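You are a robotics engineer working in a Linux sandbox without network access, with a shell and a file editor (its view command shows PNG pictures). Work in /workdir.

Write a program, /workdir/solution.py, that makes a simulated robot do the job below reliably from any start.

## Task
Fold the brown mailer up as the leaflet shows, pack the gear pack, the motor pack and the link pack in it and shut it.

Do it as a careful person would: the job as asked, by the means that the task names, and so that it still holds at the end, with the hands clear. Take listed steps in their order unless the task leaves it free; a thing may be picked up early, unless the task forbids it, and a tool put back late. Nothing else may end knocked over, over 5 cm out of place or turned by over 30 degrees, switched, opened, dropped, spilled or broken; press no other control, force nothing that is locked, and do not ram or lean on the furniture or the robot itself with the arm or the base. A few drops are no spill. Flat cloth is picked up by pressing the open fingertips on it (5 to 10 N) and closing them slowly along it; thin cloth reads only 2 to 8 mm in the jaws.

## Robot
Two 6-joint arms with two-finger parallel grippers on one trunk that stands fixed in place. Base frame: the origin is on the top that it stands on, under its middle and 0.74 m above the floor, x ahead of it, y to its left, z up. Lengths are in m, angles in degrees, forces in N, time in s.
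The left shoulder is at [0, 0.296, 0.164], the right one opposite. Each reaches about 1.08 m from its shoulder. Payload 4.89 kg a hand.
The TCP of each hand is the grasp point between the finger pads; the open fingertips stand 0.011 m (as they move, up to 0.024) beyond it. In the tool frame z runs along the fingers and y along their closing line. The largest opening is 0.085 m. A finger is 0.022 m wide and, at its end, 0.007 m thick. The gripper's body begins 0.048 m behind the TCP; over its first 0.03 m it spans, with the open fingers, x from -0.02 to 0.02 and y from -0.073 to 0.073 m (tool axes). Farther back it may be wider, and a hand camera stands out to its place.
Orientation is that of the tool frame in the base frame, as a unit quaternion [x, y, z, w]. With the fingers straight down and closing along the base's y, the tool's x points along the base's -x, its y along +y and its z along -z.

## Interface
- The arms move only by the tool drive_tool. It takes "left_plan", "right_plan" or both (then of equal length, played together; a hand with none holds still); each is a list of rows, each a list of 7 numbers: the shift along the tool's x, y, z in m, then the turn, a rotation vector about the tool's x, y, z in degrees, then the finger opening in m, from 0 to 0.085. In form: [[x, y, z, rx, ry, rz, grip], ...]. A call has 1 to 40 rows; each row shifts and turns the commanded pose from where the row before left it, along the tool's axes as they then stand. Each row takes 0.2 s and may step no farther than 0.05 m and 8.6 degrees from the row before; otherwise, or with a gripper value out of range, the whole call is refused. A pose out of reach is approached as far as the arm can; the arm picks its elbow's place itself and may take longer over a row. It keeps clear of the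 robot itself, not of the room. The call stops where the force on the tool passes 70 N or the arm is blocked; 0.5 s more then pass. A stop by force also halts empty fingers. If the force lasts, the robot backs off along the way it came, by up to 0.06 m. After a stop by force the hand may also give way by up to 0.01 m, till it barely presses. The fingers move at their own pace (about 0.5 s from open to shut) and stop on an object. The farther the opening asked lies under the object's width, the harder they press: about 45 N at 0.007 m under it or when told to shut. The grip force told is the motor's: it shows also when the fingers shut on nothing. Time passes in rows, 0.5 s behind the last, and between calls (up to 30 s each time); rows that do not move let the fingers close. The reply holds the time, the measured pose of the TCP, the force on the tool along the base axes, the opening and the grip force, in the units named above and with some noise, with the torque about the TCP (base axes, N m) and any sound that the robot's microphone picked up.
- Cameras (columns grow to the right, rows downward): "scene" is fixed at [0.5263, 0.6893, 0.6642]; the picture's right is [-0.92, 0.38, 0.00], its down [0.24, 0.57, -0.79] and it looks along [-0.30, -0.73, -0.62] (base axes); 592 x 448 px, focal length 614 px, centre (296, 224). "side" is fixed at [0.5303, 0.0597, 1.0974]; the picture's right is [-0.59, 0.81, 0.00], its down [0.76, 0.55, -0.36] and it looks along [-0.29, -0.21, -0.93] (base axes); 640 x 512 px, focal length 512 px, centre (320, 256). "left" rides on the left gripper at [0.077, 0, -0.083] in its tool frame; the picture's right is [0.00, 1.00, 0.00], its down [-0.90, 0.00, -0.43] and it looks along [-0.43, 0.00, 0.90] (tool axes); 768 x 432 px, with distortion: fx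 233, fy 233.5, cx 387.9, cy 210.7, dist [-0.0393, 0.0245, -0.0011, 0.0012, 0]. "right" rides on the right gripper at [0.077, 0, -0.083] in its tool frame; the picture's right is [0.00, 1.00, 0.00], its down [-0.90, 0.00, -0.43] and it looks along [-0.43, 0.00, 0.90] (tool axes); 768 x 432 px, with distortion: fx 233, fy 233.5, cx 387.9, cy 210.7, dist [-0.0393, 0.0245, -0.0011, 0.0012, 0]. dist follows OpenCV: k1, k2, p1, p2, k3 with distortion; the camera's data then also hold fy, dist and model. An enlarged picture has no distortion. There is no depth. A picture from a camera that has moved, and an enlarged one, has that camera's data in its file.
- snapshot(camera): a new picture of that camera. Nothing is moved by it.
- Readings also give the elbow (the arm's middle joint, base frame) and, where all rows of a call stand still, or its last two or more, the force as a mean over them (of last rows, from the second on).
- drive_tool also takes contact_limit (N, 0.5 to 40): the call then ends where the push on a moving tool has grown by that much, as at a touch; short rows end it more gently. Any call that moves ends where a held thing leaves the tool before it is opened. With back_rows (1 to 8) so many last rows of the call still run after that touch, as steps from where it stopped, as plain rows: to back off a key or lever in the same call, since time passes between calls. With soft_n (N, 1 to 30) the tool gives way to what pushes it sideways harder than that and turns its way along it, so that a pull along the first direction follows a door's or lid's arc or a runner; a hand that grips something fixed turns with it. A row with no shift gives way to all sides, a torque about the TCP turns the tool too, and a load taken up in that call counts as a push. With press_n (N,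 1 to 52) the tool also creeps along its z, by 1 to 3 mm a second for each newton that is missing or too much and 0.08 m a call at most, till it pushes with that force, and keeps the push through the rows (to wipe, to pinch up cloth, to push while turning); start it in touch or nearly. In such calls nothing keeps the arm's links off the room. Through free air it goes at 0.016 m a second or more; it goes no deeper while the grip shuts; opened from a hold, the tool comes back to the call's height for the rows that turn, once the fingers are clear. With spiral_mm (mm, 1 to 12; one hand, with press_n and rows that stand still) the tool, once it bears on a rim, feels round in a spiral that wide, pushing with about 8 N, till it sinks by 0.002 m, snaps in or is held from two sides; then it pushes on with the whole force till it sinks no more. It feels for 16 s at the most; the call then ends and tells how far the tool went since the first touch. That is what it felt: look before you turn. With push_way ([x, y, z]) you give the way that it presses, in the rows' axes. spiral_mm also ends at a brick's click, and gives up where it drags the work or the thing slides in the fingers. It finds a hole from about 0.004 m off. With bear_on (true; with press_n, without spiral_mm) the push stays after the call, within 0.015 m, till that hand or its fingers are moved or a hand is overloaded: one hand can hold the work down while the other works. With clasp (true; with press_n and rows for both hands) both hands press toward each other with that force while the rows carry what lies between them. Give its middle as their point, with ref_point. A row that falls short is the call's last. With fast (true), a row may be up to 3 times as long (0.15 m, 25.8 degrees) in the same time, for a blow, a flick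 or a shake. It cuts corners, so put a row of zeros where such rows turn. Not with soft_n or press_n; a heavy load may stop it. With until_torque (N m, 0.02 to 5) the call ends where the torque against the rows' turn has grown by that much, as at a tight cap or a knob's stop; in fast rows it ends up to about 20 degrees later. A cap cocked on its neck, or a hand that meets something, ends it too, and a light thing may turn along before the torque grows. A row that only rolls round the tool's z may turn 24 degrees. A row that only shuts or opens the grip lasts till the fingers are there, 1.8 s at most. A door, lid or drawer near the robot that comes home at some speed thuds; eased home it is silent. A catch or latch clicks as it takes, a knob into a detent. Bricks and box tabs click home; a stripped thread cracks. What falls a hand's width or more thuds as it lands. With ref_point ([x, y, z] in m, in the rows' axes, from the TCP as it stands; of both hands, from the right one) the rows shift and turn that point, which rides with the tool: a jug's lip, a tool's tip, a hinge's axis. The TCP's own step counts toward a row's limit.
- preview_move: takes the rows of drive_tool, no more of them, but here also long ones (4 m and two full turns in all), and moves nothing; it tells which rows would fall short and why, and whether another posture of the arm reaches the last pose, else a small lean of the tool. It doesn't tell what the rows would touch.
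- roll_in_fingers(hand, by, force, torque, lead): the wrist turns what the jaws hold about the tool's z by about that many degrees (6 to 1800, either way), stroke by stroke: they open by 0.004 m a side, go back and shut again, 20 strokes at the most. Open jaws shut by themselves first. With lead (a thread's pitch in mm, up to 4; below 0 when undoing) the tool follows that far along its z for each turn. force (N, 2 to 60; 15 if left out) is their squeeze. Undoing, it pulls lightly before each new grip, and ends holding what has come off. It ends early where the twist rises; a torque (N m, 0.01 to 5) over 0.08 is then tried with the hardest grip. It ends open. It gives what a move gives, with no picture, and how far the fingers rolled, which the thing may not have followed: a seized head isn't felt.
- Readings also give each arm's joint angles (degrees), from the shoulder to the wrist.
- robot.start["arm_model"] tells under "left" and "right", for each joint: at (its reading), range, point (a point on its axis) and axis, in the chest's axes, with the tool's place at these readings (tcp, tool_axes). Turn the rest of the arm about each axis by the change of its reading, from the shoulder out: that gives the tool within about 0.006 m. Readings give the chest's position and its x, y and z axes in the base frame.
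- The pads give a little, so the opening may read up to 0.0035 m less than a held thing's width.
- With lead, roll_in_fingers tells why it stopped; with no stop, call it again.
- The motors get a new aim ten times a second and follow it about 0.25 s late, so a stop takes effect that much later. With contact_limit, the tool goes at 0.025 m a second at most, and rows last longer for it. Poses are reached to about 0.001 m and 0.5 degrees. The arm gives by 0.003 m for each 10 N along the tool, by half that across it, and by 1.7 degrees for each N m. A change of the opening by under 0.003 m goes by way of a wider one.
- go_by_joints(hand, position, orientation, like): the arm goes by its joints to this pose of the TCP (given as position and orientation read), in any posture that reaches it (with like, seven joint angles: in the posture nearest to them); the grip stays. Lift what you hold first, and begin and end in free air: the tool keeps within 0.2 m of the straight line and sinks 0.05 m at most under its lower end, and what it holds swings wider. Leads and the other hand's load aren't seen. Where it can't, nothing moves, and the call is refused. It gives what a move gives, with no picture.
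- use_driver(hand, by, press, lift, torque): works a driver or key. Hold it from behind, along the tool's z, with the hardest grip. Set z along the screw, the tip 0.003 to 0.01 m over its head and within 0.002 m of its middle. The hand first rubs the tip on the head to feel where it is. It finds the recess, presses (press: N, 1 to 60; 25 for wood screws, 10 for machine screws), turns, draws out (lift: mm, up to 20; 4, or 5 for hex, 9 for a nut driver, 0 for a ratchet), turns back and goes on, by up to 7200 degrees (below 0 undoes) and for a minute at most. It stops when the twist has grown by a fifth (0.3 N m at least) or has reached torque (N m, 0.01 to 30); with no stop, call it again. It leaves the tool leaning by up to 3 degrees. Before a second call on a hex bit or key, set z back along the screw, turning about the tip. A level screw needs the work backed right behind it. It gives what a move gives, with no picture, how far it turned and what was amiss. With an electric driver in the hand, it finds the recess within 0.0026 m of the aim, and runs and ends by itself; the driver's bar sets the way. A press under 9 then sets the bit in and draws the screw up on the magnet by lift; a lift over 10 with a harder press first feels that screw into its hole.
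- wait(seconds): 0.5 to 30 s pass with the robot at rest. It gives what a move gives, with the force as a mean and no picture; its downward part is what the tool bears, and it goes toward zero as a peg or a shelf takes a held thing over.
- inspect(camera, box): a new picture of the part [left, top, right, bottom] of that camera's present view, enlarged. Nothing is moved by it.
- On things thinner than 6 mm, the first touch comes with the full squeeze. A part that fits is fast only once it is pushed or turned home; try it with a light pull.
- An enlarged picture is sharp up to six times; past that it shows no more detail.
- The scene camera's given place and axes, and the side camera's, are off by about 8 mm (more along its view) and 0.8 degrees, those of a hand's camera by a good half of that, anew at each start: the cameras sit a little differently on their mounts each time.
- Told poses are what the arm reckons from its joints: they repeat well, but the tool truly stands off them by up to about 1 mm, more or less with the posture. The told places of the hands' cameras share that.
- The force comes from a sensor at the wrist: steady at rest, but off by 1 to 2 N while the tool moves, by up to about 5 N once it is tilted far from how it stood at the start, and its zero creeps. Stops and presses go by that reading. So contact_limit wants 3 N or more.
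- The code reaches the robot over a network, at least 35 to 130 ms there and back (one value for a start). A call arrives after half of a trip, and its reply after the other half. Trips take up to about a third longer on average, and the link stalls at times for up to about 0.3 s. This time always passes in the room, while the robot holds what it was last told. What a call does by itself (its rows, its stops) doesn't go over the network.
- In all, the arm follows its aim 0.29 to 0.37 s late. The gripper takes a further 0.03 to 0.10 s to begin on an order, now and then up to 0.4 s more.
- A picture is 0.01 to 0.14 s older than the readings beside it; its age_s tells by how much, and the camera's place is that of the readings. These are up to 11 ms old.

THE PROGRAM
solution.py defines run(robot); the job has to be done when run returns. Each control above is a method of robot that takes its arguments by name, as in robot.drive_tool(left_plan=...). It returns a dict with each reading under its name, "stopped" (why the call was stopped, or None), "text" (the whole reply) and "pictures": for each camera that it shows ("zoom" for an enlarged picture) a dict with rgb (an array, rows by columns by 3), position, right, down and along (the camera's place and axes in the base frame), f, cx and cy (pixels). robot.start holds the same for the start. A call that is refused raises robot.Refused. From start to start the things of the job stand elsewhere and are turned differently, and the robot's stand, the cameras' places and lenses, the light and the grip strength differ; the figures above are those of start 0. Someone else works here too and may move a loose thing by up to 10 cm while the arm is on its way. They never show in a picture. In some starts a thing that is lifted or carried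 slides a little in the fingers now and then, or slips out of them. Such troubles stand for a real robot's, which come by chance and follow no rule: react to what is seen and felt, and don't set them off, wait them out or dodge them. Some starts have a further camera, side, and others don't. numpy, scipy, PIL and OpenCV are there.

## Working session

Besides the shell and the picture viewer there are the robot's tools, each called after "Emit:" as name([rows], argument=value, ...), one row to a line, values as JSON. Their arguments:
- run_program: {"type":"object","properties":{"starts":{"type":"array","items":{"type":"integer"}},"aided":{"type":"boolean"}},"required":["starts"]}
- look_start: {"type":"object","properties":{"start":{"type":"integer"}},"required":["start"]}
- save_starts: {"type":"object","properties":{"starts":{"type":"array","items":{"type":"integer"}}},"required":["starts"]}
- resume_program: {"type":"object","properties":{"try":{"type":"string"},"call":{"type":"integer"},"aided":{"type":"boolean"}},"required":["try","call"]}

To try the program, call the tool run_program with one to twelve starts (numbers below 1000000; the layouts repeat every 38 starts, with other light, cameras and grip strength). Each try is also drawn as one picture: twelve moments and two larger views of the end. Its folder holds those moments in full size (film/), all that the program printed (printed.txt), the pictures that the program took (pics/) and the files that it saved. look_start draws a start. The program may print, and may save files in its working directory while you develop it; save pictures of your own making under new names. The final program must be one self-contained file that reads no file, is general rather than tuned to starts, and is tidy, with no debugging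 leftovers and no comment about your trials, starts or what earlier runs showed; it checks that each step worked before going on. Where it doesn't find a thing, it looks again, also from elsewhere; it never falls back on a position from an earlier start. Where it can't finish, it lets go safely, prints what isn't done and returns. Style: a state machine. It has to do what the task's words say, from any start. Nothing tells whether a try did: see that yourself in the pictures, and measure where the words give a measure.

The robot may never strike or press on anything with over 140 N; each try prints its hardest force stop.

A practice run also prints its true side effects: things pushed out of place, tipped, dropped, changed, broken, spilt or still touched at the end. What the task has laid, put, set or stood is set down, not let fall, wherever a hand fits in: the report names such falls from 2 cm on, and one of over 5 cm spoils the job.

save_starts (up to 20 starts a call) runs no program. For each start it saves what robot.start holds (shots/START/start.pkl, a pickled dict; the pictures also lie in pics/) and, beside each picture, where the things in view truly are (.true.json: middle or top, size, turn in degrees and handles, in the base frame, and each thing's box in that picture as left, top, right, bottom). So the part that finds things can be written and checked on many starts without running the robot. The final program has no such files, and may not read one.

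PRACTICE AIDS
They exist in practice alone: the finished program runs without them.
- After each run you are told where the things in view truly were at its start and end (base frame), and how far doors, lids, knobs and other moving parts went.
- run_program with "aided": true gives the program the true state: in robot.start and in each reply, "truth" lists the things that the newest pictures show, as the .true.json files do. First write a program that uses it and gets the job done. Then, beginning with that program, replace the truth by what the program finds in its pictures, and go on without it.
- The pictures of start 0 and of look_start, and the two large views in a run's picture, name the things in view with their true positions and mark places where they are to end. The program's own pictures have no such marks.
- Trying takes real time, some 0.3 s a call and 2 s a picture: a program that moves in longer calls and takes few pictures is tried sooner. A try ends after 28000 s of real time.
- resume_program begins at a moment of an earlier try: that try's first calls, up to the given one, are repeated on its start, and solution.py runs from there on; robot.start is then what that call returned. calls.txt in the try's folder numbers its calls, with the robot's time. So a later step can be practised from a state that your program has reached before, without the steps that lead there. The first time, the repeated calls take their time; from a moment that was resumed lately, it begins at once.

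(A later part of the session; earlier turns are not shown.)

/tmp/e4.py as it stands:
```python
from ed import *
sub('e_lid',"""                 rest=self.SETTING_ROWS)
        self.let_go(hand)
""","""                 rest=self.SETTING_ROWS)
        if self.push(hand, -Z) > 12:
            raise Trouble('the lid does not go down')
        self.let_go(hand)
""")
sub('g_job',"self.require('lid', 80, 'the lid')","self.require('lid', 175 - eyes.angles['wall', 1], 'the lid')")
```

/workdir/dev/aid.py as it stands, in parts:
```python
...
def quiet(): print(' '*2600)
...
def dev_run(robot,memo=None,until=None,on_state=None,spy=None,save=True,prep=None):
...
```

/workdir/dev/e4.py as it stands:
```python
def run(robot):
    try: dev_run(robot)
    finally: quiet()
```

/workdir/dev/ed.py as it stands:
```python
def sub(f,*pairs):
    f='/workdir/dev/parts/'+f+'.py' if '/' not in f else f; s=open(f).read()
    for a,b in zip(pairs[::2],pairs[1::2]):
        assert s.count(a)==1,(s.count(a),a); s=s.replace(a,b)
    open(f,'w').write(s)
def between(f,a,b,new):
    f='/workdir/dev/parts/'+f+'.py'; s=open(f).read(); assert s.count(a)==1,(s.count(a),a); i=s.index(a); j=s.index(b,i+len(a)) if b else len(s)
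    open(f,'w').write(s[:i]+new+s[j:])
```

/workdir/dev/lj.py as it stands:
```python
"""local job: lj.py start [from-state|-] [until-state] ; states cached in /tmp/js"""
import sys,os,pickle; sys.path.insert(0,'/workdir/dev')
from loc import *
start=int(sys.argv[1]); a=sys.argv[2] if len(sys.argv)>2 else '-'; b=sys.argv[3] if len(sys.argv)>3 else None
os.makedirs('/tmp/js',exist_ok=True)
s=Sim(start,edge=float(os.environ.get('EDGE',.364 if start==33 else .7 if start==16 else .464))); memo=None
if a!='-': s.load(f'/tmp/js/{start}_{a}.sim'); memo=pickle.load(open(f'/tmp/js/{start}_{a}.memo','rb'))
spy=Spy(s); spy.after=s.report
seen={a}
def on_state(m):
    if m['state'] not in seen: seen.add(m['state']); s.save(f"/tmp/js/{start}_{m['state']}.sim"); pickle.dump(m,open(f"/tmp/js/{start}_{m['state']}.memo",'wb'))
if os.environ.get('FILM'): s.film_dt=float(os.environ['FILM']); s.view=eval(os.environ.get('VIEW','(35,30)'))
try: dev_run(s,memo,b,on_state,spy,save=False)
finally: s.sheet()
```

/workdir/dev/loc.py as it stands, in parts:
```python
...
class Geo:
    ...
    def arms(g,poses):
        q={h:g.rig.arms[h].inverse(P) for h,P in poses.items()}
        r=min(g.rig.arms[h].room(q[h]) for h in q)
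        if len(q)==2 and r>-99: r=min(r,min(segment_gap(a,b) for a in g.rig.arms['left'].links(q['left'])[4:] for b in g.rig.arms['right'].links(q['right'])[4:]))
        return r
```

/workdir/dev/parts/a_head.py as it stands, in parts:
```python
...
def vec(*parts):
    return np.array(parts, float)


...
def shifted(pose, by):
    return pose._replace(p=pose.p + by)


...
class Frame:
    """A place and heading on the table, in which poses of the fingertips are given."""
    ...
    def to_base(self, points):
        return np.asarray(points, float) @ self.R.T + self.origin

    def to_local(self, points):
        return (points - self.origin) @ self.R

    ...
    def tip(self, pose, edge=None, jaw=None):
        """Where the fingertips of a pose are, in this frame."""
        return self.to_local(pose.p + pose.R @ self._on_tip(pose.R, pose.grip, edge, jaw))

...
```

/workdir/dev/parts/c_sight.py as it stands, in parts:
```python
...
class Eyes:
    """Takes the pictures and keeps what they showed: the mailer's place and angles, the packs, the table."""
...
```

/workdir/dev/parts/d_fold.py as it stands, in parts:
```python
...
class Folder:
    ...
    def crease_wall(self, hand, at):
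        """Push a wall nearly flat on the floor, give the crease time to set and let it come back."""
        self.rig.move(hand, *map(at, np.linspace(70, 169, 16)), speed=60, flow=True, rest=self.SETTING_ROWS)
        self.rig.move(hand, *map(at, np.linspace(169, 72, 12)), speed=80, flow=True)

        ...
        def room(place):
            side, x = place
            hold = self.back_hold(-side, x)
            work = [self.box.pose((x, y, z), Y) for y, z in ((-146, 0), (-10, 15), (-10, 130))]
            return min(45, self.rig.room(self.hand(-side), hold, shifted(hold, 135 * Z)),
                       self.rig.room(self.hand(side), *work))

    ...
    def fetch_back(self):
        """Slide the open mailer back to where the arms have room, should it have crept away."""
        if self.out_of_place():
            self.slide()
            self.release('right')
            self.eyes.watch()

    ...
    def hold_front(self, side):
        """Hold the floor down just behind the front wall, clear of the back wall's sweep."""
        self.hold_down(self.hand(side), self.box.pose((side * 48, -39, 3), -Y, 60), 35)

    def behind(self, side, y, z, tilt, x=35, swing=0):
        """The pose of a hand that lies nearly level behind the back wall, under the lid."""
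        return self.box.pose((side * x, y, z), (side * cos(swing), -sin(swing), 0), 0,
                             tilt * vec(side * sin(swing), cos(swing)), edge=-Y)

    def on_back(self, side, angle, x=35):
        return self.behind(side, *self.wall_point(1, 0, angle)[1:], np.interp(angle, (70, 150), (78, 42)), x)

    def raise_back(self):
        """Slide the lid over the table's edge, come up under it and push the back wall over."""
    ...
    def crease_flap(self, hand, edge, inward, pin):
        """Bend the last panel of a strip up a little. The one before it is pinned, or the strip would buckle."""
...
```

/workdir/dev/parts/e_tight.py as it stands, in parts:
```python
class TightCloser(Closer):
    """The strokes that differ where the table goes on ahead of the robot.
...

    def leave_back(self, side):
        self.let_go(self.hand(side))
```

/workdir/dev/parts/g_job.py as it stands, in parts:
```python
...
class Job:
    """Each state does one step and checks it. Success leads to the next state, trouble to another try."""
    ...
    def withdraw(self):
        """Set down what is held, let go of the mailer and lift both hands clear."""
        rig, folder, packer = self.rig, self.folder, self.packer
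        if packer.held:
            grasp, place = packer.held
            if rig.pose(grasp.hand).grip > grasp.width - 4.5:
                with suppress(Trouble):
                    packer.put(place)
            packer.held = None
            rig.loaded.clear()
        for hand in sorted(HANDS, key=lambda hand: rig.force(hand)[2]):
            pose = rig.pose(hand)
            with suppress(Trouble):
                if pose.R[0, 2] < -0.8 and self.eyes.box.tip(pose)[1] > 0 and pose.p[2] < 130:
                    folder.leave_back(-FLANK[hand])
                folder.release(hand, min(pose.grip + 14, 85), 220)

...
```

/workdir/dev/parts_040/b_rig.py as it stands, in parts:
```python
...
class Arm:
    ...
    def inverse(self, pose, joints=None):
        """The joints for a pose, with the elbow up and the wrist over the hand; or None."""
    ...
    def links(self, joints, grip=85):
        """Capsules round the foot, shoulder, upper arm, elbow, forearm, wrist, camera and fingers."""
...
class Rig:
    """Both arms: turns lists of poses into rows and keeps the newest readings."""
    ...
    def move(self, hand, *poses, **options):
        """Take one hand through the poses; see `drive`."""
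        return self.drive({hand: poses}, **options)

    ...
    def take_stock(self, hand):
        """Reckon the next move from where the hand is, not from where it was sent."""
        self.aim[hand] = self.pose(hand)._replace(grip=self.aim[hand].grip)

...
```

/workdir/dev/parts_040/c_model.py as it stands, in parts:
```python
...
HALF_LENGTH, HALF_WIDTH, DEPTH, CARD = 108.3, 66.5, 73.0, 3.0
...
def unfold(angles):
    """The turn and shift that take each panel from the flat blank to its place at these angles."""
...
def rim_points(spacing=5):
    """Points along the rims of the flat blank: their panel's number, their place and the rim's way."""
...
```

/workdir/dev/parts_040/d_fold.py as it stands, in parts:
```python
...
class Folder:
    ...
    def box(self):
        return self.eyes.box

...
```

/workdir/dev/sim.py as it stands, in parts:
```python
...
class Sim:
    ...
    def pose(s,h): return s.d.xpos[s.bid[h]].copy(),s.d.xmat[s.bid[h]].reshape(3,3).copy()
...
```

```bash
cd /workdir && cat > /tmp/e1.py <<'E'
from ed import *
sub('g_job',"if pose.R[0, 2] < -0.8 and self.eyes.box.tip(pose)[1] > 0 and pose.p[2] < 130:","if self.eyes.box and folder.lies_behind(pose):")
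sub('e_lid',"""    def leave_back(self, side):""","""    def lies_behind(self, pose):
        x, y, z = self.box.tip(pose)
        return pose.R[:, 2] @ self.box.R[:, 1] < -0.8 and abs(x) < 200 and y > 0 and z < 130

    def leave_back(self, side):""")
between('e_tight',"    def leave_back(self, side):",None,"""    def leave_back(self, side):
        \"\"\"Draw the hand straight back.\"\"\"
        rig, hand = self.rig, self.hand(side)
        rig.take_stock(hand)
        rig.move(hand, shifted(rig.aim[hand], -180 * rig.aim[hand].R[:, 2]), speed=150)


""")
E
PYTHONPATH=dev python3 /tmp/e1.py && dev/l16 SHUT | tail -8; dev/build dev/e4.py
```

```text
== SHUT 380
Trouble with tucking the lid in: the lid does not go down
   SEE (349,14,-90.8) q=0.73 err(-0.0,-0.2,-0.1) L=85/84 TF=90/94 RBE=84/90 RFE=81/90 LBE=84/90 LFE=82/90
The mailer is folded, packed and shut.
END brown(349,14,2,-91,0) gear (329,-45,11,179,0) motor(328,9,12,177,0) link (321,64,11,179,0) FW=85 BW=91 L=84 TF=94 LFE=90 LBE=9
real	0m9.313s
2033 solution.py
```

Emit:
run_program(starts=[16,54,92], aided=true)

```text
start 16: the program ran to its end; ended at 460 s after 265 calls; force stops 2, the hardest at 81 N; side effects: none; picture: runs/044_start16/film.png
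truly, at the start (base frame, m): brown mailer middle [0.14, 0.007, 0.002], turned -86.0 degrees; gear pack middle [0.207, 0.366, 0.008], turned -22.0 degrees; brown mailer inside top [0.144, 0.007, 0.003], turned -86.0 degrees; motor pack middle [0.241, -0.38, 0.009], turned 120.0 degrees; link pack middle [0.31, -0.278, 0.008], turned 72.0 degrees; leaflet middle [0.573, -0.04, 0.133], turned -88.0 degrees; brown mailer tuck flap middle [0.441, 0.026, 0.002], turned to -0.0 degrees (shut 90.0, open 0.0); brown mailer lid middle [0.344, 0.02, 0.002], turned to 0.0 degrees (shut 90.0, open 0.0); brown mailer left lid wing middle [0.336, 0.145, 0.002], turned to 0.0 degrees (shut 90.0, open 0.0); brown mailer right lid wing middle [0.352, -0.104, 0.002], turned to 0.0 degrees (shut 90.0, open 0.0)
truly, at the end (base frame, m): brown mailer middle [0.304, 0.008, 0.002], turned -91.0 degrees; gear pack middle [0.399, -0.426, 0.008], turned 89.0 degrees; brown mailer inside top [0.308, 0.008, 0.003], turned -91.0 degrees; motor pack middle [0.241, -0.38, 0.009], turned 120.0 degrees; link pack middle [0.149, -0.326, 0.008], turned 45.0 degrees; brown mailer right front ear middle [0.264, -0.098, 0.038], turned to 87.1 degrees (shut 90.0, open 0.0); brown mailer left front ear middle [0.222, 0.14, 0.036], turned to -32.8 degrees (shut 90.0, open 0.0); brown mailer right lid wing middle [0.446, -0.118, 0.079], turned to -16.8 degrees (shut 90.0, open 0.0); brown mailer right wall top middle [0.3, -0.177, 0.002], turned to 0.0 degrees (shut 90.0, open 0.0); brown mailer left wall top middle [0.307, 0.193, 0.002], turned to -0.1 degrees (shut 90.0, open 0.0); brown mailer left outer wall middle [0.307, 0.153, 0.002], turned to 0.1 degrees (shut 90.0, open 0.0); brown mailer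 right outer wall middle [0.301, -0.137, 0.002], turned to 0.0 degrees (shut 90.0, open 0.0); brown mailer right inner wall middle [0.299, -0.216, 0.002], turned to -0.1 degrees (shut 90.0, open 0.0); brown mailer left lid wing middle [0.461, 0.123, 0.08], turned to -39.4 degrees (shut 90.0, open 0.0); brown mailer left inner wall middle [0.308, 0.232, 0.002], turned to -0.1 degrees (shut 90.0, open 0.0); brown mailer tuck flap middle [0.464, 0.005, 0.166], turned to -48.5 degrees (shut 90.0, open 0.0)
truly, parts that move: brown mailer tuck flap turns from 90 (shut) to 0 (open) degrees: -0 at the start, -102.9 to 55.4 on the way, -48.5 at the end; brown mailer lid turns from 90 (shut) to 0 (open) degrees: 0 at the start, 0 to 149.1 on the way, 81.7 at the end; brown mailer left lid wing turns from 90 (shut) to 0 (open) degrees: 0 at the start, -79.1 to 0.5 on the way, -39.4 at the end; brown mailer right lid wing turns from 90 (shut) to 0 (open) degrees: 0 at the start, -39.9 to 0.4 on the way, -16.8 at the end; brown mailer right back ear turns from 90 (shut) to 0 (open) degrees: 0 at the start, -0.7 to 0.6 on the way, -0.6 at the end; brown mailer left back ear turns from 90 (shut) to 0 (open) degrees: 0 at the start, 0 to 0.5 on the way, 0.2 at the end; brown mailer right inner wall turns from 90 (shut) to 0 (open) degrees: 0 at the start, -0.1 to 0.2 on the way, -0.1 at the end; brown mailer right wall top turns from 90 (shut) to 0 (open) degrees: 0 at the start, 0 to 1 on the way, 0 at the end

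start 54: the program ran to its end; ended at 417 s after 237 calls; force stops 1, the hardest at 90 N; side effects: none; picture: runs/044_start54/film.png
truly, at the start (base frame, m): brown mailer middle [0.14, 0.007, 0.002], turned -86.0 degrees; gear pack middle [0.207, 0.366, 0.008], turned -22.0 degrees; brown mailer inside top [0.144, 0.007, 0.003], turned -86.0 degrees; motor pack middle [0.241, -0.38, 0.009], turned 120.0 degrees; link pack middle [0.31, -0.278, 0.008], turned 72.0 degrees; leaflet middle [0.573, -0.04, 0.133], turned -88.0 degrees; brown mailer tuck flap middle [0.441, 0.026, 0.002], turned to -0.0 degrees (shut 90.0, open 0.0); brown mailer left lid wing middle [0.336, 0.145, 0.002], turned to 0.0 degrees (shut 90.0, open 0.0); brown mailer lid middle [0.344, 0.02, 0.002], turned to 0.0 degrees (shut 90.0, open 0.0); brown mailer right lid wing middle [0.352, -0.104, 0.002], turned to 0.0 degrees (shut 90.0, open 0.0); brown mailer back wall middle [0.243, 0.014, 0.002], turned to 0.0 degrees (shut 90.0, open 0.0); brown mailer left back ear middle [0.233, 0.148, 0.002], turned to 0.0 degrees (shut 90.0, open 0.0)
truly, at the end (base frame, m): brown mailer middle [0.273, 0.154, 0.002], turned -43.0 degrees; gear pack middle [0.4, -0.426, 0.008], turned 90.0 degrees; brown mailer inside top [0.276, 0.157, 0.003], turned -43.0 degrees; motor pack middle [0.241, -0.38, 0.009], turned 120.0 degrees; link pack middle [0.15, -0.326, 0.008], turned 45.0 degrees; brown mailer tuck flap middle [0.326, 0.21, 0.177], turned to -20.0 degrees (shut 90.0, open 0.0); brown mailer lid middle [0.347, 0.232, 0.086], turned to 94.7 degrees (shut 90.0, open 0.0); brown mailer left lid wing middle [0.264, 0.323, 0.091], turned to -22.8 degrees (shut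 90.0, open 0.0); brown mailer right lid wing middle [0.443, 0.158, 0.092], turned to -29.7 degrees (shut 90.0, open 0.0); brown mailer front wall middle [0.227, 0.105, 0.038], turned to 88.0 degrees (shut 90.0, open 0.0); brown mailer back wall middle [0.342, 0.227, 0.014], turned to 20.5 degrees (shut 90.0, open 0.0); brown mailer right front ear middle [0.309, 0.003, 0.036], turned to -34.7 degrees (shut 90.0, open 0.0); brown mailer left front ear middle [0.12, 0.178, 0.036], turned to -40.5 degrees (shut 90.0, open 0.0); brown mailer left back ear middle [0.243, 0.319, 0.014], turned to 0.2 degrees (shut 90.0, open 0.0); brown mailer left outer wall middle [0.168, 0.253, 0.002], turned to 0.0 degrees (shut 90.0, open 0.0); brown mailer right back ear middle [0.44, 0.134, 0.014], turned to 0.4 degrees (shut 90.0, open 0.0)
truly, parts that move: brown mailer tuck flap turns from 90 (shut) to 0 (open) degrees: -0 at the start, -102.6 to 56 on the way, -20 at the end; brown mailer left lid wing turns from 90 (shut) to 0 (open) degrees: 0 at the start, -77.7 to 0.5 on the way, -22.8 at the end; brown mailer lid turns from 90 (shut) to 0 (open) degrees: 0 at the start, 0 to 157.3 on the way, 94.7 at the end; brown mailer right lid wing turns from 90 (shut) to 0 (open) degrees: 0 at the start, -62.1 to 0.5 on the way, -29.7 at the end; brown mailer back wall turns from 90 (shut) to 0 (open) degrees: 0 at the start, -0.1 to 54.1 on the way, 20.5 at the end; brown mailer left back ear turns from 90 (shut) to 0 (open) degrees: 0 at the start, 0 to 0.3 on the way, 0.2 at the end; brown mailer right back ear turns from 90 (shut) to 0 (open) degrees: 0 at the start, 0 to 0.5 on the way, 0.4 at the end; brown mailer right inner wall turns from 90 (shut) to 0 (open) degrees: 0 at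 the start, -0.4 to 0.1 on the way, -0.4 at the end

start 92: the program ran to its end; ended at 476 s after 262 calls; force stops 1, the hardest at 93 N; side effects: none; picture: runs/044_start92/film.png
truly, at the start (base frame, m): brown mailer middle [0.14, 0.007, 0.002], turned -86.0 degrees; gear pack middle [0.207, 0.366, 0.008], turned -22.0 degrees; brown mailer inside top [0.144, 0.007, 0.003], turned -86.0 degrees; motor pack middle [0.241, -0.38, 0.009], turned 120.0 degrees; link pack middle [0.31, -0.278, 0.008], turned 72.0 degrees; leaflet middle [0.573, -0.04, 0.133], turned -88.0 degrees; brown mailer tuck flap middle [0.441, 0.026, 0.002], turned to -0.0 degrees (shut 90.0, open 0.0); brown mailer left lid wing middle [0.336, 0.145, 0.002], turned to 0.0 degrees (shut 90.0, open 0.0); brown mailer lid middle [0.344, 0.02, 0.002], turned to 0.0 degrees (shut 90.0, open 0.0); brown mailer right lid wing middle [0.352, -0.104, 0.002], turned to 0.0 degrees (shut 90.0, open 0.0); brown mailer back wall middle [0.243, 0.014, 0.002], turned to 0.0 degrees (shut 90.0, open 0.0); brown mailer left back ear middle [0.233, 0.148, 0.002], turned to 0.0 degrees (shut 90.0, open 0.0)
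truly, at the end (base frame, m): brown mailer middle [0.298, 0.011, 0.002], turned -94.0 degrees; gear pack middle [0.4, -0.427, 0.008], turned 90.0 degrees; brown mailer inside top [0.302, 0.011, 0.003], turned -94.0 degrees; motor pack middle [0.241, -0.38, 0.009], turned 120.0 degrees; link pack middle [0.151, -0.324, 0.008], turned 45.0 degrees; brown mailer right lid wing middle [0.423, -0.122, 0.091], turned to -6.1 degrees (shut 90.0, open 0.0); brown mailer left front ear middle [0.219, 0.144, 0.036], turned to -40.4 degrees (shut 90.0, open 0.0); brown mailer right front ear middle [0.254, -0.093, 0.038], turned to 87.7 degrees (shut 90.0, open 0.0); brown mailer left lid wing middle [0.453, 0.12, 0.092], turned to -37.6 degrees (shut 90.0, open 0.0); brown mailer right back ear middle [0.384, -0.124, 0.03], turned to 35.6 degrees (shut 90.0, open 0.0); brown mailer right wall top middle [0.287, -0.174, 0.002], turned to 0.2 degrees (shut 90.0, open 0.0); brown mailer left wall top middle [0.31, 0.195, 0.002], turned to -0.1 degrees (shut 90.0, open 0.0); brown mailer left outer wall middle [0.307, 0.156, 0.002], turned to 0.3 degrees (shut 90.0, open 0.0); brown mailer right outer wall middle [0.289, -0.134, 0.002], turned to 0.0 degrees (shut 90.0, open 0.0); brown mailer right inner wall middle [0.284, -0.213, 0.002], turned to -0.1 degrees (shut 90.0, open 0.0); brown mailer tuck flap middle [0.446, 0.001, 0.179], turned to -46.4 degrees (shut 90.0, open 0.0)
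truly, parts that move: brown mailer tuck flap turns from 90 (shut) to 0 (open) degrees: -0 at the start, -99.5 to 55.7 on the way, -46.4 at the end; brown mailer left lid wing turns from 90 (shut) to 0 (open) degrees: 0 at the start, -76.8 to 0.5 on the way, -37.6 at the end; brown mailer lid turns from 90 (shut) to 0 (open) degrees: 0 at the start, 0 to 143.3 on the way, 75.2 at the end; brown mailer right lid wing turns from 90 (shut) to 0 (open) degrees: 0 at the start, -19.3 to 0.5 on the way, -6.1 at the end; brown mailer back wall turns from 90 (shut) to 0 (open) degrees: 0 at the start, -0.1 to 51.9 on the way, 19.3 at the end; brown mailer left back ear turns from 90 (shut) to 0 (open) degrees: 0 at the start, 0 to 0.1 on the way, 0.1 at the end; brown mailer right back ear turns from 90 (shut) to 0 (open) degrees: 0 at the start, 0 to 37.2 on the way, 35.6 at the end; brown mailer right inner wall turns from 90 (shut) to 0 (open) degrees: 0 at the start, -0.1 to 0.1 on the way, -0.1 at the end
```

```bash
cd /workdir; sed -n '/== BACK_WALL/,$p' runs/044_start16/printed.txt | grep -vE 'look_from' | sed 's/  */ /g' | cut -c1-170 | head -36; for s in 16 54 92; do echo; grep -E 'Trouble|SEE|==' runs/044_start$s/printed.txt | cut -c1-140 | head -11; done; sed -n '/== BACK_WALL/,/== RIGHT_EARS/p' <(python3 dev/lj.py 16 BACK_WALL RIGHT_EARS) | grep -A1 -E 'raise_back|crease_wall' | cut -c1-250
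```

```text
== BACK_WALL 100
101 181s crease_flap L(-2.0,350.3,40.9) F(-1,1,0) w0 | 
102 184s hold_down R(47.5,221.7,35.1) F(0,-1,0) w60 | 
103 185s hold_down R(47.6,221.8,6.6) F(0,-0,0) w60 | 
104 187s hold_down R(47.5,221.9,3.8) F(1,-6,32) w68 | 
105 188s rub_up L(-1.6,320.5,9.5) F(-0,1,-1) w0 | 
106 190s rub_up L(-1.5,320.2,3.0) F(-1,0,-0) w0 TOUCH | 
107 192s rub_up L(-2.4,354.1,-0.1) F(-0,2,1) w0 | 
108 194s rub_up L(-2.3,347.1,0.5) F(-0,3,-0) w0 TOUCH | 
109 195s rub_up L(-2.1,347.0,0.1) F(-0,7,1) w0 | 
110 196s rub_up L(-2.1,347.0,0.1) F(-0,7,0) w0 | 
111 199s rub_up L(-2.7,316.1,57.3) F(0,0,-0) w0 | TF=11
112 201s rub_up L(-2.4,366.6,24.3) F(-0,1,-0) w0 | 
113 204s pry L(-2.4,337.7,44.3) F(1,3,-1) w45 | 
114 205s pry L(-2.7,331.0,20.7) F(0,4,-2) w45 | 
115 207s pry L(-2.4,308.4,19.9) F(1,6,-2) w46 | TF=13
116 210s pry L(-2.8,282.4,58.7) F(0,5,-6) w46 | TF=55
117 212s pry L(-2.2,345.1,59.8) F(1,3,-1) w45 | TF=26
118 214s crease_flap L(-2.1,361.4,24.7) F(-1,1,0) w0 | 
119 215s let_go R(47.5,222.1,13.7) F(1,-0,0) w60 stopped in row 3 (right hand): the held thing left the tool; the commanded pose is now the | 
120 216s let_go R(47.0,221.9,90.6) F(1,0,-1) w60 | 
121 219s hold_down R(47.6,-38.0,32.1) F(0,-0,-0) w60 | 
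122 220s hold_down R(47.5,-38.5,4.2) F(-0,-1,-0) w60 | 
123 222s hold_down R(47.6,-39.4,2.0) F(-0,-11,33) w68 | brown(211,109,2,-28,0)
124 225s raise_back L(12.9,360.0,29.8) F(1,4,-1) w0 | 
125 227s raise_back L(13.1,322.6,7.4) F(0,4,-2) w0 | 
126 231s raise_back L(7.0,94.3,50.9) F(-1,16,-0) w0 | brown(212,106,2,-30,0) TF=-27 L=135 LLW=-79 BW=7
127 232s crease_wall L(11.6,84.0,56.4) F(-1,5,-3) w0 stopped in row 5 (right hand): the force on the tool passed its limit at 70 N (the reading | brown(205,90,2,-27,0) TF
128 234s _can_go_on R(40.9,-17.6,7.4) F(0,-1,-1) w60 | brown(206,86,3,-27,1) TF=-33 L=135 LLW=-35 RLW=-4
129 235s _can_go_on R(40.9,-17.5,2.0) F(-0,-12,32) w68 | brown(206,86,2,-27,0) TF=-32 BW=0
130 237s crease_wall L(8.9,48.9,45.1) F(-3,8,13) w0 stopped in row 8 (left hand): the force on the tool passed its limit at 81 N (the readings | brown(207,86,2,-27,0) TF=
Trouble with raising the back wall: stopped in row 8 (left hand): the force on the tool passed its limit at 81 N (the readings are from after the stop); the commanded pos
131 240s release R(39.8,-18.9,7.6) F(1,-2,-1) w75 | TF=-97 LLW=-43 RLW=-33 BW=36
132 241s let_go R(40.1,4.0,201.7) F(0,-1,-1) w75 | brown(198,69,2,-27,1) TF=-57 L=149 LLW=-46 RLW=-38 BW=11
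133 242s _settle R(40.5,0.5,205.3) F(0,-0,-1) w75 | brown(198,69,3,-27,1) LLW=-47 RLW=-40
134 244s release L(9.6,66.8,45.6) F(1,4,1) w16 | brown(198,69,2,-27,0) L=146 LLW=-46 RLW=-35 BW=12

== SURVEY 0
== FRONT_WALL 10
   SEE (139,8,-86.4) q=0.98 err(-1.3,-0.4,-0.4)
   SEE (205,83,-47.9) q=1.00 err(-0.6,0.2,0.1)
   SEE (210,104,-33.6) q=1.00 err(-0.6,0.6,0.4)
   SEE (209,109,-28.3) q=1.00 err(-0.3,0.8,-0.3) TF=-3/0
   SEE (210,110,-27.9) q=0.99 err(-1.3,1.0,0.1) FW=90/92 TF=-4/0 RFE=-40/-39 LFE=-43/-41
== BACK_WALL 100
Trouble with raising the back wall: stopped in row 8 (left hand): the force on the tool passed its limit at 81 N (the readings are from afte
   SEE (173,31,-39.9) q=0.81 err(-0.2,0.7,0.1) BW=84/15 L=-40/89 TF=-4/-48 RBE=-40/0 RLW=-1/-18 LBE=-40/0 LFE=-35/-41 LLW=-2/-40
   SEE (305,9,-90.0) q=0.64 err(-0.2,0.1,0.0) BW=82/13 L=-40/86 TF=-4/-48 RBE=-40/0 RLW=-1/-18 LBE=-40/0 LLW=-1/-40

== SURVEY 0
== FRONT_WALL 10
   SEE (139,7,-86.4) q=0.96 err(-0.5,-0.8,-0.4)
   SEE (199,80,-52.4) q=0.99 err(-0.5,-0.6,-0.4)
   SEE (210,98,-35.9) q=1.00 err(-0.3,0.4,0.1)
   SEE (208,104,-31.0) q=0.99 err(-0.9,-0.5,0.0)
   SEE (209,108,-28.1) q=1.00 err(-0.3,0.6,-0.1)
   SEE (211,108,-27.5) q=0.98 err(-0.3,0.3,-0.5) FW=90/92 RFE=-39/-39 LFE=-42/-41
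== BACK_WALL 119
Trouble with raising the back wall: stopped in row 10 (left hand): the force on the tool passed its limit at 90 N (the readings are from aft
   SEE (188,62,-37.5) q=0.46 err(-0.9,-0.0,-0.5) BW=-19/23 L=-63/84 TF=-2/-44 RBE=13/0 RLW=1/-7 LBE=16/0 LLW=-2/-39

== SURVEY 0
== FRONT_WALL 10
   SEE (139,7,-86.4) q=0.95 err(0.3,-1.1,-0.4)
   SEE (203,82,-50.3) q=0.99 err(-0.4,-0.2,-0.3)
   SEE (209,102,-34.5) q=0.99 err(-0.3,-0.8,-0.5)
   SEE (209,106,-28.8) q=0.99 err(0.3,-0.6,0.2)
   SEE (210,107,-28.5) q=0.98 err(-0.6,-0.5,-0.5) FW=91/92 RFE=-40/-39 LFE=-42/-41
== BACK_WALL 100
Trouble with raising the back wall: stopped in row 10 (left hand): the force on the tool passed its limit at 93 N (the readings are from aft
   SEE (187,63,-38.9) q=0.55 err(0.3,-0.8,0.1) BW=85/23 L=-21/83 TF=-2/-46 RBE=-37/0 RLW=0/-6 LBE=-40/0 LLW=0/-38
   SEE (304,9,-89.7) q=0.70 err(0.8,-0.4,0.3) BW=84/19 L=-22/75 TF=-2/-46 RBE=-37/0 RLW=-0/-6 LBE=-40/0 LLW=-0/-38
25 194s raise_back L(16.5,361.3,30.1) F(-0,-0,-0) w0   | 
        pk 8.8 32.7 right pada|base 4.3, right padb|base 4.3  
26 196s raise_back L(16.3,324.0,7.8) F(-0,-0,-0) w0   | 
        pk 4.3 32.5 right pada|base 4.3, right padb|base 4.2  
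27 200s raise_back L(14.8,91.7,50.0) F(-0,4,0) w0   | BW=68 L=11
        pk 8.1 32.6 right pada|base 4.6, right padb|base 4.5, left padb|tuck flap 2.8, left padb|lid 6.9, left padb|back wall 4.8  
28 206s crease_wall L(14.4,20.5,16.2) F(-0,5,28) w0   | brown(208,103,1,-25,0) BW=168 L=-83 TF=8 LBE=-90 RBE=-90
        pk 36.4 32.7 right pada|base 5.7, right padb|base 5.6, left padb|back wall 7.0, right body|tuck flap 0.5, left pada|back wall 17.5, right body|lid 1.0  
29 208s crease_wall L(14.9,89.5,50.1) F(0,0,0) w0   | brown(209,103,1,-25,0) BW=92 L=-48 TF=15 LBE=-48 RBE=-48
        pk 26.9 32.7 right pada|base 5.0, right padb|base 4.9, left pada|back wall 16.8, right body|lid 0.4, left padb|back wall 2.2  
30 210s raise_back L(16.8,315.1,63.6) F(0,0,0) w0   | 
        pk 11.5 32.5 right pada|base 4.4, right padb|base 4.3  
```

```bash
cd /workdir && cat dev/mk; sed -n '120,128p' runs/044_start16/calls.txt | cut -c1-100; grep -E 'raise_back|crease_wall' runs/034_start*/printed.txt | sed 's/  */ /g' | cut -c1-150 | head -9
```

```text
#!/usr/bin/env python3
# dev/mk RUN STATE [nth] < body : builds a resume experiment with MEMO defined
import sys,pickle,os
L=[m for m in pickle.load(open(f'/workdir/runs/{sys.argv[1]}/log.pkl','rb'))['states'] if m['state']==sys.argv[2]][int(sys.argv[3]) if len(sys.argv)>3 else 0]
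open('/workdir/dev/e6.py','w').write('inf=np.inf\nMEMO='+repr(L)+'\n'+sys.stdin.read())
os.system('/workdir/dev/build dev/e6.py'); print('call',L['call'])
120 215.9 s drive_tool
121 218.8 s drive_tool
122 219.8 s drive_tool
123 221.5 s drive_tool
124 224.8 s drive_tool
125 226.8 s drive_tool
126 230.8 s drive_tool
127 232.4 s drive_tool
128 233.6 s drive_tool
runs/034_start109/printed.txt:38 68s crease_wall L(24.6,-25.3,19.1) F(1,-8,15) w0 | LFE=-77 FW=161 RFE=-77
runs/034_start109/printed.txt:39 70s crease_wall L(24.6,-93.8,47.0) F(2,1,-0) w0 | LFE=-41 FW=92 RFE=-41
runs/034_start109/printed.txt:58 108s raise_back R(111.7,315.7,33.8) F(3,3,1) w0 | 
runs/034_start109/printed.txt:59 110s raise_back R(56.1,290.2,-87.3) F(4,3,0) w0 | 
runs/034_start109/printed.txt:60 114s raise_back R(37.3,88.5,49.0) F(1,7,-3) w0 | brown(309,8,2,-89,0) BW=68
runs/034_start109/printed.txt:61 121s crease_wall R(36.9,19.9,18.9) F(2,13,27) w0 | brown(308,8,2,-89,0) LBE=-79 RBE=-79 BW=162 L=-83
runs/034_start109/printed.txt:62 124s crease_wall R(37.2,86.7,49.4) F(2,3,-0) w0 | LBE=-43 RBE=-43 BW=81 L=-45 TF=-1
runs/034_start109/printed.txt:63 126s raise_back R(253.6,228.6,54.4) F(1,3,-0) w0 | 
runs/034_start109/printed.txt:64 129s raise_back R(250.5,-1.7,110.6) F(0,-0,-1) w0 | 
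```

```bash
cd /workdir && cat > /tmp/e1.py <<'E'
from ed import *
between('e_tight',"    def raise_back(self):","        self.crease_wall('left'","""    def raise_back(self):
        \"\"\"Lift the lid by its tuck flap till it stays off the table; then get under it and push the back wall over.\"\"\"
        rig, under = self.rig, partial(self.behind, -1, x=-15)
        self.fetch_back()
        self.crease_flap('left', vec(0, 335, 0), -Y, (50, 210, CARD))
        self.hold_front(1)
        rig.travel({'left': under(355, 35, 45)}, 70)
        rig.move('left', under(350, 13, 45), under(318, 13, 48), speed=50)
        arc = [under(307, 45, 60), under(292, 90, 76), under(266, 135, 88), under(235, 170, 90), under(200, 198, 90)]
        rig.move('left', *arc, flow=True, rest=10)
        # The fingertip leaves the card here, for it would catch in the flap's crease.
        rig.move('left', *arc[:0:-1], under(285, 20, 72), under(240, 25, 76), speed=150, flow=True)
        rig.move('left', under(215, 90, 86), under(195, 88, 88), under(160, 62, 85), under(122, 42, 80),
                 self.on_back(-1, 70, -15), flow=True)
""")
E
PYTHONPATH=dev python3 /tmp/e1.py && python3 dev/lj.py 16 BACK_WALL RIGHT_EARS | grep -A1 -E 'raise_back|crease_wall' | sed 's/  */ /g' | cut -c1-250
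dev/mk 044_start16 BACK_WALL <<'E'
def run(robot):
    def prep(job,spy):
        T=TightCloser; T.crease_flap=lambda *a:None; T.hold_front=lambda *a:None
        rig=job.rig; mv=rig.move; tr=rig.travel; st={'n':0}
        def travel(*a,**k):
            st['n']+=1
            if st['n']>1: tr(*a,**k)
        def move(hand,*poses,**k):
            import sys
            if sys._getframe(1).f_code.co_name!='raise_back': return mv(hand,*poses,**k)
            if k.get('speed')==50: return
            for p in poses[:-1]: mv(hand,p,**{**k,'rest':0})
            return mv(hand,poses[-1],**k)
        rig.move=move; rig.travel=travel
        Job.TRIES=1
    MEMO['grips']={'left':0,'right':60}
    try: dev_run(robot,MEMO,'RIGHT_EARS',prep=prep)
    finally: quiet()
E
```

```text
25 194s raise_back L(16.5,361.3,30.1) F(-0,-0,-0) w0 | 
 pk 8.8 32.7 right pada|base 4.3, right padb|base 4.3 
26 196s raise_back L(16.3,324.0,7.8) F(-0,-0,-0) w0 | 
 pk 4.3 32.5 right pada|base 4.3, right padb|base 4.2 
27 201s raise_back L(15.5,201.5,198.0) F(0,0,-0) w0 | BW=28 L=30 TF=34
 pk 8.1 32.5 right pada|base 4.3, right padb|base 4.2, left padb|tuck flap 0.6, left pada|tuck flap 0.7 
28 203s raise_back L(15.7,243.0,18.5) F(0,0,-0) w0 | BW=5 L=11 TF=28
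 pk 10.4 32.5 right pada|base 4.3, right padb|base 4.2, left pada|tuck flap 0.9, left padb|tuck flap 1.0 
29 206s raise_back L(14.8,91.9,50.0) F(-0,4,0) w0 | BW=68 L=12
 pk 22.6 32.8 right pada|base 4.7, right padb|base 4.6, left padb|lid 4.0, left padb|back wall 9.9 
30 212s crease_wall L(14.4,20.6,16.2) F(-0,5,27) w0 | brown(208,103,1,-25,0) BW=168 L=-83 TF=8 LBE=-90 RBE=-90
 pk 36.6 32.6 right pada|base 5.6, right padb|base 5.5, left padb|back wall 7.1, right body|tuck flap 0.4, left pada|back wall 17.4, right body|lid 0.5 
31 214s crease_wall L(15.0,89.6,50.1) F(0,0,0) w0 | BW=92 L=-48 TF=15 LBE=-49 RBE=-48
 pk 26.2 32.6 right pada|base 4.9, right padb|base 4.8, left pada|back wall 14.3, right body|lid 0.6, left padb|back wall 2.2 
32 216s raise_back L(16.8,315.2,63.6) F(0,0,0) w0 | 
 pk 11.5 32.6 right pada|base 4.4, right padb|base 4.3 
2054 solution.py
call 100
```

Emit:
resume_program(try="044_start16", call=125, aided=true)

```text
start 16: the program ran to its end; ended at 249 s after 17 calls; force stops 1, the hardest at 70 N; side effects: none; picture: runs/045_start16/film.png
truly, at the start (base frame, m): brown mailer middle [0.14, 0.007, 0.002], turned -86.0 degrees; gear pack middle [0.207, 0.366, 0.008], turned -22.0 degrees; brown mailer inside top [0.144, 0.007, 0.003], turned -86.0 degrees; motor pack middle [0.241, -0.38, 0.009], turned 120.0 degrees; link pack middle [0.31, -0.278, 0.008], turned 72.0 degrees; leaflet middle [0.573, -0.04, 0.133], turned -88.0 degrees; brown mailer tuck flap middle [0.441, 0.026, 0.002], turned to -0.0 degrees (shut 90.0, open 0.0); brown mailer lid middle [0.344, 0.02, 0.002], turned to 0.0 degrees (shut 90.0, open 0.0); brown mailer left lid wing middle [0.336, 0.145, 0.002], turned to 0.0 degrees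 (shut 90.0, open 0.0); brown mailer right lid wing middle [0.352, -0.104, 0.002], turned to 0.0 degrees (shut 90.0, open 0.0)
truly, at the end (base frame, m): brown mailer middle [0.211, 0.11, 0.013], turned -28.0 degrees; gear pack middle [0.399, -0.426, 0.008], turned 89.0 degrees; brown mailer inside top [0.213, 0.113, 0.014], turned -28.0 degrees; motor pack middle [0.241, -0.38, 0.009], turned 120.0 degrees; link pack middle [0.149, -0.326, 0.008], turned 45.0 degrees; brown mailer front wall middle [0.183, 0.056, 0.06], turned to 88.5 degrees (shut 90.0, open 0.0); brown mailer right front ear middle [0.288, -0.02, 0.062], turned to -38.7 degrees (shut 90.0, open 0.0); brown mailer right outer wall middle [0.34, 0.042, 0.013], turned to 0.0 degrees (shut 90.0, open 0.0); brown mailer left front ear middle [0.061, 0.099, 0.062], turned to -40.9 degrees (shut 90.0, open 0.0); brown mailer right wall top middle [0.375, 0.023, 0.013], turned to 0.8 degrees (shut 90.0, open 0.0); brown mailer back wall middle [0.259, 0.2, 0.003], turned to 11.2 degrees (shut 90.0, open 0.0); brown mailer tuck flap middle [0.349, 0.37, 0.038], turned to 26.7 degrees (shut 90.0, open 0.0); brown mailer right back ear middle [0.378, 0.136, 0.003], turned to 0.2 degrees (shut 90.0, open 0.0); brown mailer right inner wall middle [0.41, 0.005, 0.014], turned to 0.1 degrees (shut 90.0, open 0.0); brown mailer left outer wall middle [0.083, 0.177, 0.013], turned to -0.0 degrees (shut 90.0, open 0.0); brown mailer left wall top middle [0.048, 0.196, 0.013], turned to -0.0 degrees (shut 90.0, open 0.0)
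truly, parts that move: brown mailer tuck flap turns from 90 (shut) to 0 (open) degrees: -0 at the start, -0 to 55.4 on the way, 26.7 at the end; brown mailer lid turns from 90 (shut) to 0 (open) degrees: 0 at the start, 0 to 19.4 on the way, 6.3 at the end; brown mailer left lid wing turns from 90 (shut) to 0 (open) degrees: 0 at the start, -8.4 to 0.5 on the way, -8.4 at the end; brown mailer right lid wing turns from 90 (shut) to 0 (open) degrees: 0 at the start, 0 to 0.4 on the way, 0.3 at the end; brown mailer right back ear turns from 90 (shut) to 0 (open) degrees: 0 at the start, 0 to 0.2 on the way, 0.2 at the end; brown mailer left back ear turns from 90 (shut) to 0 (open) degrees: 0 at the start, 0 to 0.1 on the way, 0.1 at the end; brown mailer right inner wall turns from 90 (shut) to 0 (open) degrees: 0 at the start, 0 to 0.2 on the way, 0.1 at the end; brown mailer right wall top turns from 90 (shut) to 0 (open) degrees: 0 at the start, 0 to 1 on the way, 0.8 at the end
```

```bash
cd /workdir; sed 's/  */ /g' runs/045_start16/printed.txt | cut -c1-230 | head -22; ls runs/045_start16/film
```

```text
== BACK_WALL 102
3 228s raise_back L(13.4,310.9,39.3) F(-0,5,-2) w0 | brown(211,109,2,-28,0) gear (399,-426,8,89,0) motor(241,-380,9,120,0) link (149,-326,8,45,0) TF=28 FW=92 RFE=-39 L=4 RWT=1 BW=4 LFE=-41
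4 229s raise_back L(14.0,294.0,83.6) F(0,8,-4) w0 | TF=29 L=8 BW=10
5 231s raise_back L(14.3,267.1,134.3) F(-1,10,-4) w0 | TF=32 L=12 BW=20
6 232s raise_back L(14.0,235.7,169.6) F(-1,10,-5) w0 | TF=36 L=13 BW=30
7 235s raise_back L(14.4,200.7,197.2) F(-1,12,-5) w0 | TF=48 L=19 BW=32
8 236s raise_back L(14.5,200.6,197.2) F(-1,12,-5) w0 | 
9 237s raise_back L(14.2,235.2,170.2) F(-1,10,-3) w0 | TF=40 L=16 BW=26
10 238s raise_back L(14.0,266.6,134.2) F(-0,10,-3) w0 | TF=31 L=11 BW=21
11 239s raise_back L(14.0,293.8,83.3) F(-0,8,-3) w0 | TF=27 L=7 BW=12
12 240s raise_back L(14.3,288.9,34.2) F(0,6,-2) w0 stopped in row 3 (left hand): the force on the tool passed its limit at 70 N (the readings | BW=12 LLW=-8
Trouble with raising the back wall: stopped in row 3 (left hand): the force on the tool passed its limit at 70 N (the readings are from after the stop); the commanded pose is now the measured one
13 242s leave_back L(13.1,461.8,85.1) F(-0,7,-3) w0 | 
14 244s release L(13.2,461.1,85.2) F(-0,7,-4) w14 | 
15 245s let_go L(13.0,461.2,213.7) F(-0,6,-3) w14 | 
16 247s release R(47.7,-38.4,7.4) F(1,-0,-1) w75 | brown(211,109,4,-28,2)
17 249s let_go R(48.1,-39.6,203.0) F(0,-1,-1) w75 | brown(211,110,13,-28,10) FW=88
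Not done: raising the back wall, folding the right ears in, folding the left ears in, raising the left side wall, raising the right side wall, rolling the right inner wall over, rolling the left inner wall over, packing the gear p
END brown(211,110,13,-28,10) gear (399,-426,8,89,0) motor(241,-380,9,120,0) link (149,-326,8,45,0) TF=27 FW=88 RFE=-39 L=6 RWT=1 BW=11 LFE=-41 LLW=-8
 
00_0s.png
01_17s.png
02_41s.png
03_53s.png
04_74s.png
05_97s.png
06_117s.png
07_139s.png
08_168s.png
09_188s.png
10_222s.png
11_249s.png
```

View /workdir/runs/045_start16/film.png

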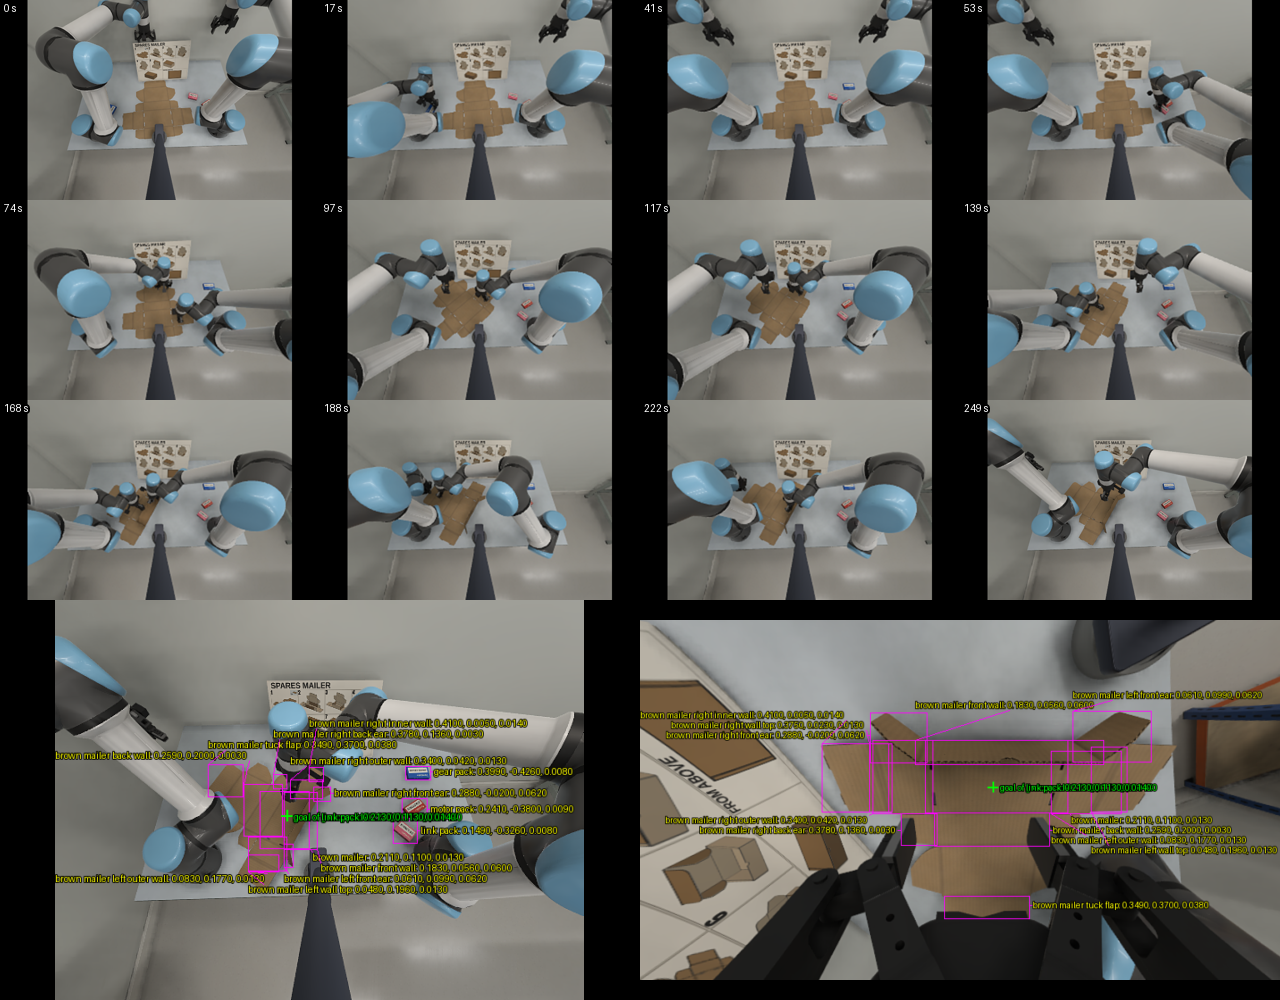

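```bash
cd /workdir && cat > /tmp/r2.py <<'E'
import sys; sys.path.insert(0,'/workdir/dev')
from loc import *
s=Sim(16,edge=.7); rig=Rig(s); e=Eyes(rig); F=TightCloser(rig,e)
N,P,_=rim_points(12)
def pts(A):
    R,t=(np.array(p)[N] for p in zip(*unfold(A))); return np.einsum('nij,nj->ni',R,P)+t
def cap(Q,c):
    u=c[1]-c[0]; t=np.clip((Q-c[0])@u/(u@u),0,1); return (np.linalg.norm(Q-c[0]-t[:,None]*u,axis=1)-c[2]).min()
LF=Frame(573,-40,-88)
def leaf(Q):
    L=LF.to_local(Q); a=(-96.5+0.52*L[:,2]-L[:,1])*.887; b=np.abs(L[:,0])-210; c=L[:,2]-265
    D=np.c_[a,b,c]; return (np.linalg.norm(D.clip(0),axis=1)+D.max(1).clip(None,0))
front={('wall',-1):90,('ear',1,-1):-40,('ear',-1,-1):-40}
SEQ=[((318,13,48),0,0),((292,90,76),10,8),((235,170,90),30,13),((215,90,86),30,3),((160,62,85),34,3),((122,42,80),40,3),((105,48,79),52,3),(70,70,0),(100,100,-15),(130,130,-50),(169,162,-83),(72,85,-43),((200,60,78),85,-43),((310,70,66),85,-43)]
SH=[pts(front|{('wall',1):b,'lid':l,'tuck':25}) for _,b,l in SEQ]
def test(place,x=-15):
    e.box=box=Frame(*place); flat=box.to_base(SH[0]); r={}
    r['leaf']=leaf(flat).min(); up=flat[flat[:,2]>4]; r['mast']=np.linalg.norm(up[:,:2],axis=1).min()
    if r['leaf']<0 or r['mast']<30: return None
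    arm=rig.arms['left']; r['room']=r['card']=r['aleaf']=999
    for (p,_,_),Q in zip(SEQ,SH):
        pose=F.behind(-1,*p,x=x) if isinstance(p,tuple) else F.on_back(-1,p,x)
        q=arm.inverse(pose); r['room']=min(r['room'],arm.room(q,0))
        if q is None: return None
        L=arm.links(q,0); r['card']=min(r['card'],*[cap(box.to_base(Q),c) for c in L[:5]])
        r['aleaf']=min(r['aleaf'],*[leaf(np.linspace(c[0],c[1],6)).min()-c[2] for c in L[4:]])
    return r
if __name__=='__main__':
    out=[]
    for yaw in range(-65,-10,5):
        best=[]
        for x in range(140,260,10):
            for y in range(-100,130,15):
                r=test((x,y,yaw))
                if r: best.append((min(r['leaf']-4,r['mast']-50,r['room']-22,r['card'],r['aleaf']-10),x,y,yaw,{k:round(v) for k,v in r.items()}))
        best.sort(key=lambda b:-b[0])
        for b in best[:2]: print(round(b[0]),b[1:])
    print(test((210,108,-28)))
E
time python3 /tmp/r2.py
```

```text
9 (140, 80, -65, {'leaf': 13, 'mast': 94, 'room': 41, 'card': 11, 'aleaf': 19})
0 (150, 80, -65, {'leaf': 4, 'mast': 103, 'room': 41, 'card': 14, 'aleaf': 14})
15 (140, 80, -60, {'leaf': 19, 'mast': 95, 'room': 41, 'card': 15, 'aleaf': 49})
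15 (140, 65, -60, {'leaf': 19, 'mast': 87, 'room': 41, 'card': 30, 'aleaf': 35})
19 (140, 50, -55, {'leaf': 27, 'mast': 77, 'room': 41, 'card': 24, 'aleaf': 52})
18 (140, 35, -55, {'leaf': 27, 'mast': 68, 'room': 41, 'card': 31, 'aleaf': 40})
17 (160, 50, -50, {'leaf': 25, 'mast': 88, 'room': 41, 'card': 17, 'aleaf': 70})
15 (150, 35, -50, {'leaf': 27, 'mast': 71, 'room': 41, 'card': 15, 'aleaf': 63})
9 (180, 35, -45, {'leaf': 13, 'mast': 67, 'room': 41, 'card': 17, 'aleaf': 73})
8 (170, 35, -45, {'leaf': 22, 'mast': 66, 'room': 41, 'card': 8, 'aleaf': 79})
19 (140, -100, -40, {'leaf': 58, 'mast': 83, 'room': 41, 'card': 98, 'aleaf': 48})
19 (150, -100, -40, {'leaf': 49, 'mast': 83, 'room': 41, 'card': 104, 'aleaf': 40})
19 (140, -85, -35, {'leaf': 64, 'mast': 80, 'room': 41, 'card': 69, 'aleaf': 85})
19 (160, -100, -35, {'leaf': 47, 'mast': 97, 'room': 41, 'card': 92, 'aleaf': 62})
19 (140, -70, -30, {'leaf': 72, 'mast': 77, 'room': 41, 'card': 46, 'aleaf': 119})
19 (150, -70, -30, {'leaf': 63, 'mast': 78, 'room': 41, 'card': 48, 'aleaf': 111})
19 (190, -55, -25, {'leaf': 29, 'mast': 86, 'room': 41, 'card': 43, 'aleaf': 113})
19 (190, -40, -25, {'leaf': 28, 'mast': 71, 'room': 41, 'card': 31, 'aleaf': 122})
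18 (190, -100, -20, {'leaf': 26, 'mast': 142, 'room': 40, 'card': 73, 'aleaf': 120})
16 (190, -85, -20, {'leaf': 25, 'mast': 128, 'room': 38, 'card': 63, 'aleaf': 125})
9 (200, -100, -15, {'leaf': 14, 'mast': 159, 'room': 31, 'card': 57, 'aleaf': 138})
7 (200, -85, -15, {'leaf': 14, 'mast': 145, 'room': 29, 'card': 47, 'aleaf': 144})
{'leaf': np.float64(9.50701245770747), 'mast': np.float64(89.38056063157319), 'room': np.float64(31.680672855336468), 'card': np.float64(-44.3221998375869), 'aleaf': np.float64(152.98886256954668)}
real	0m31.360s
user	0m31.207s
sys	0m0.108s
```

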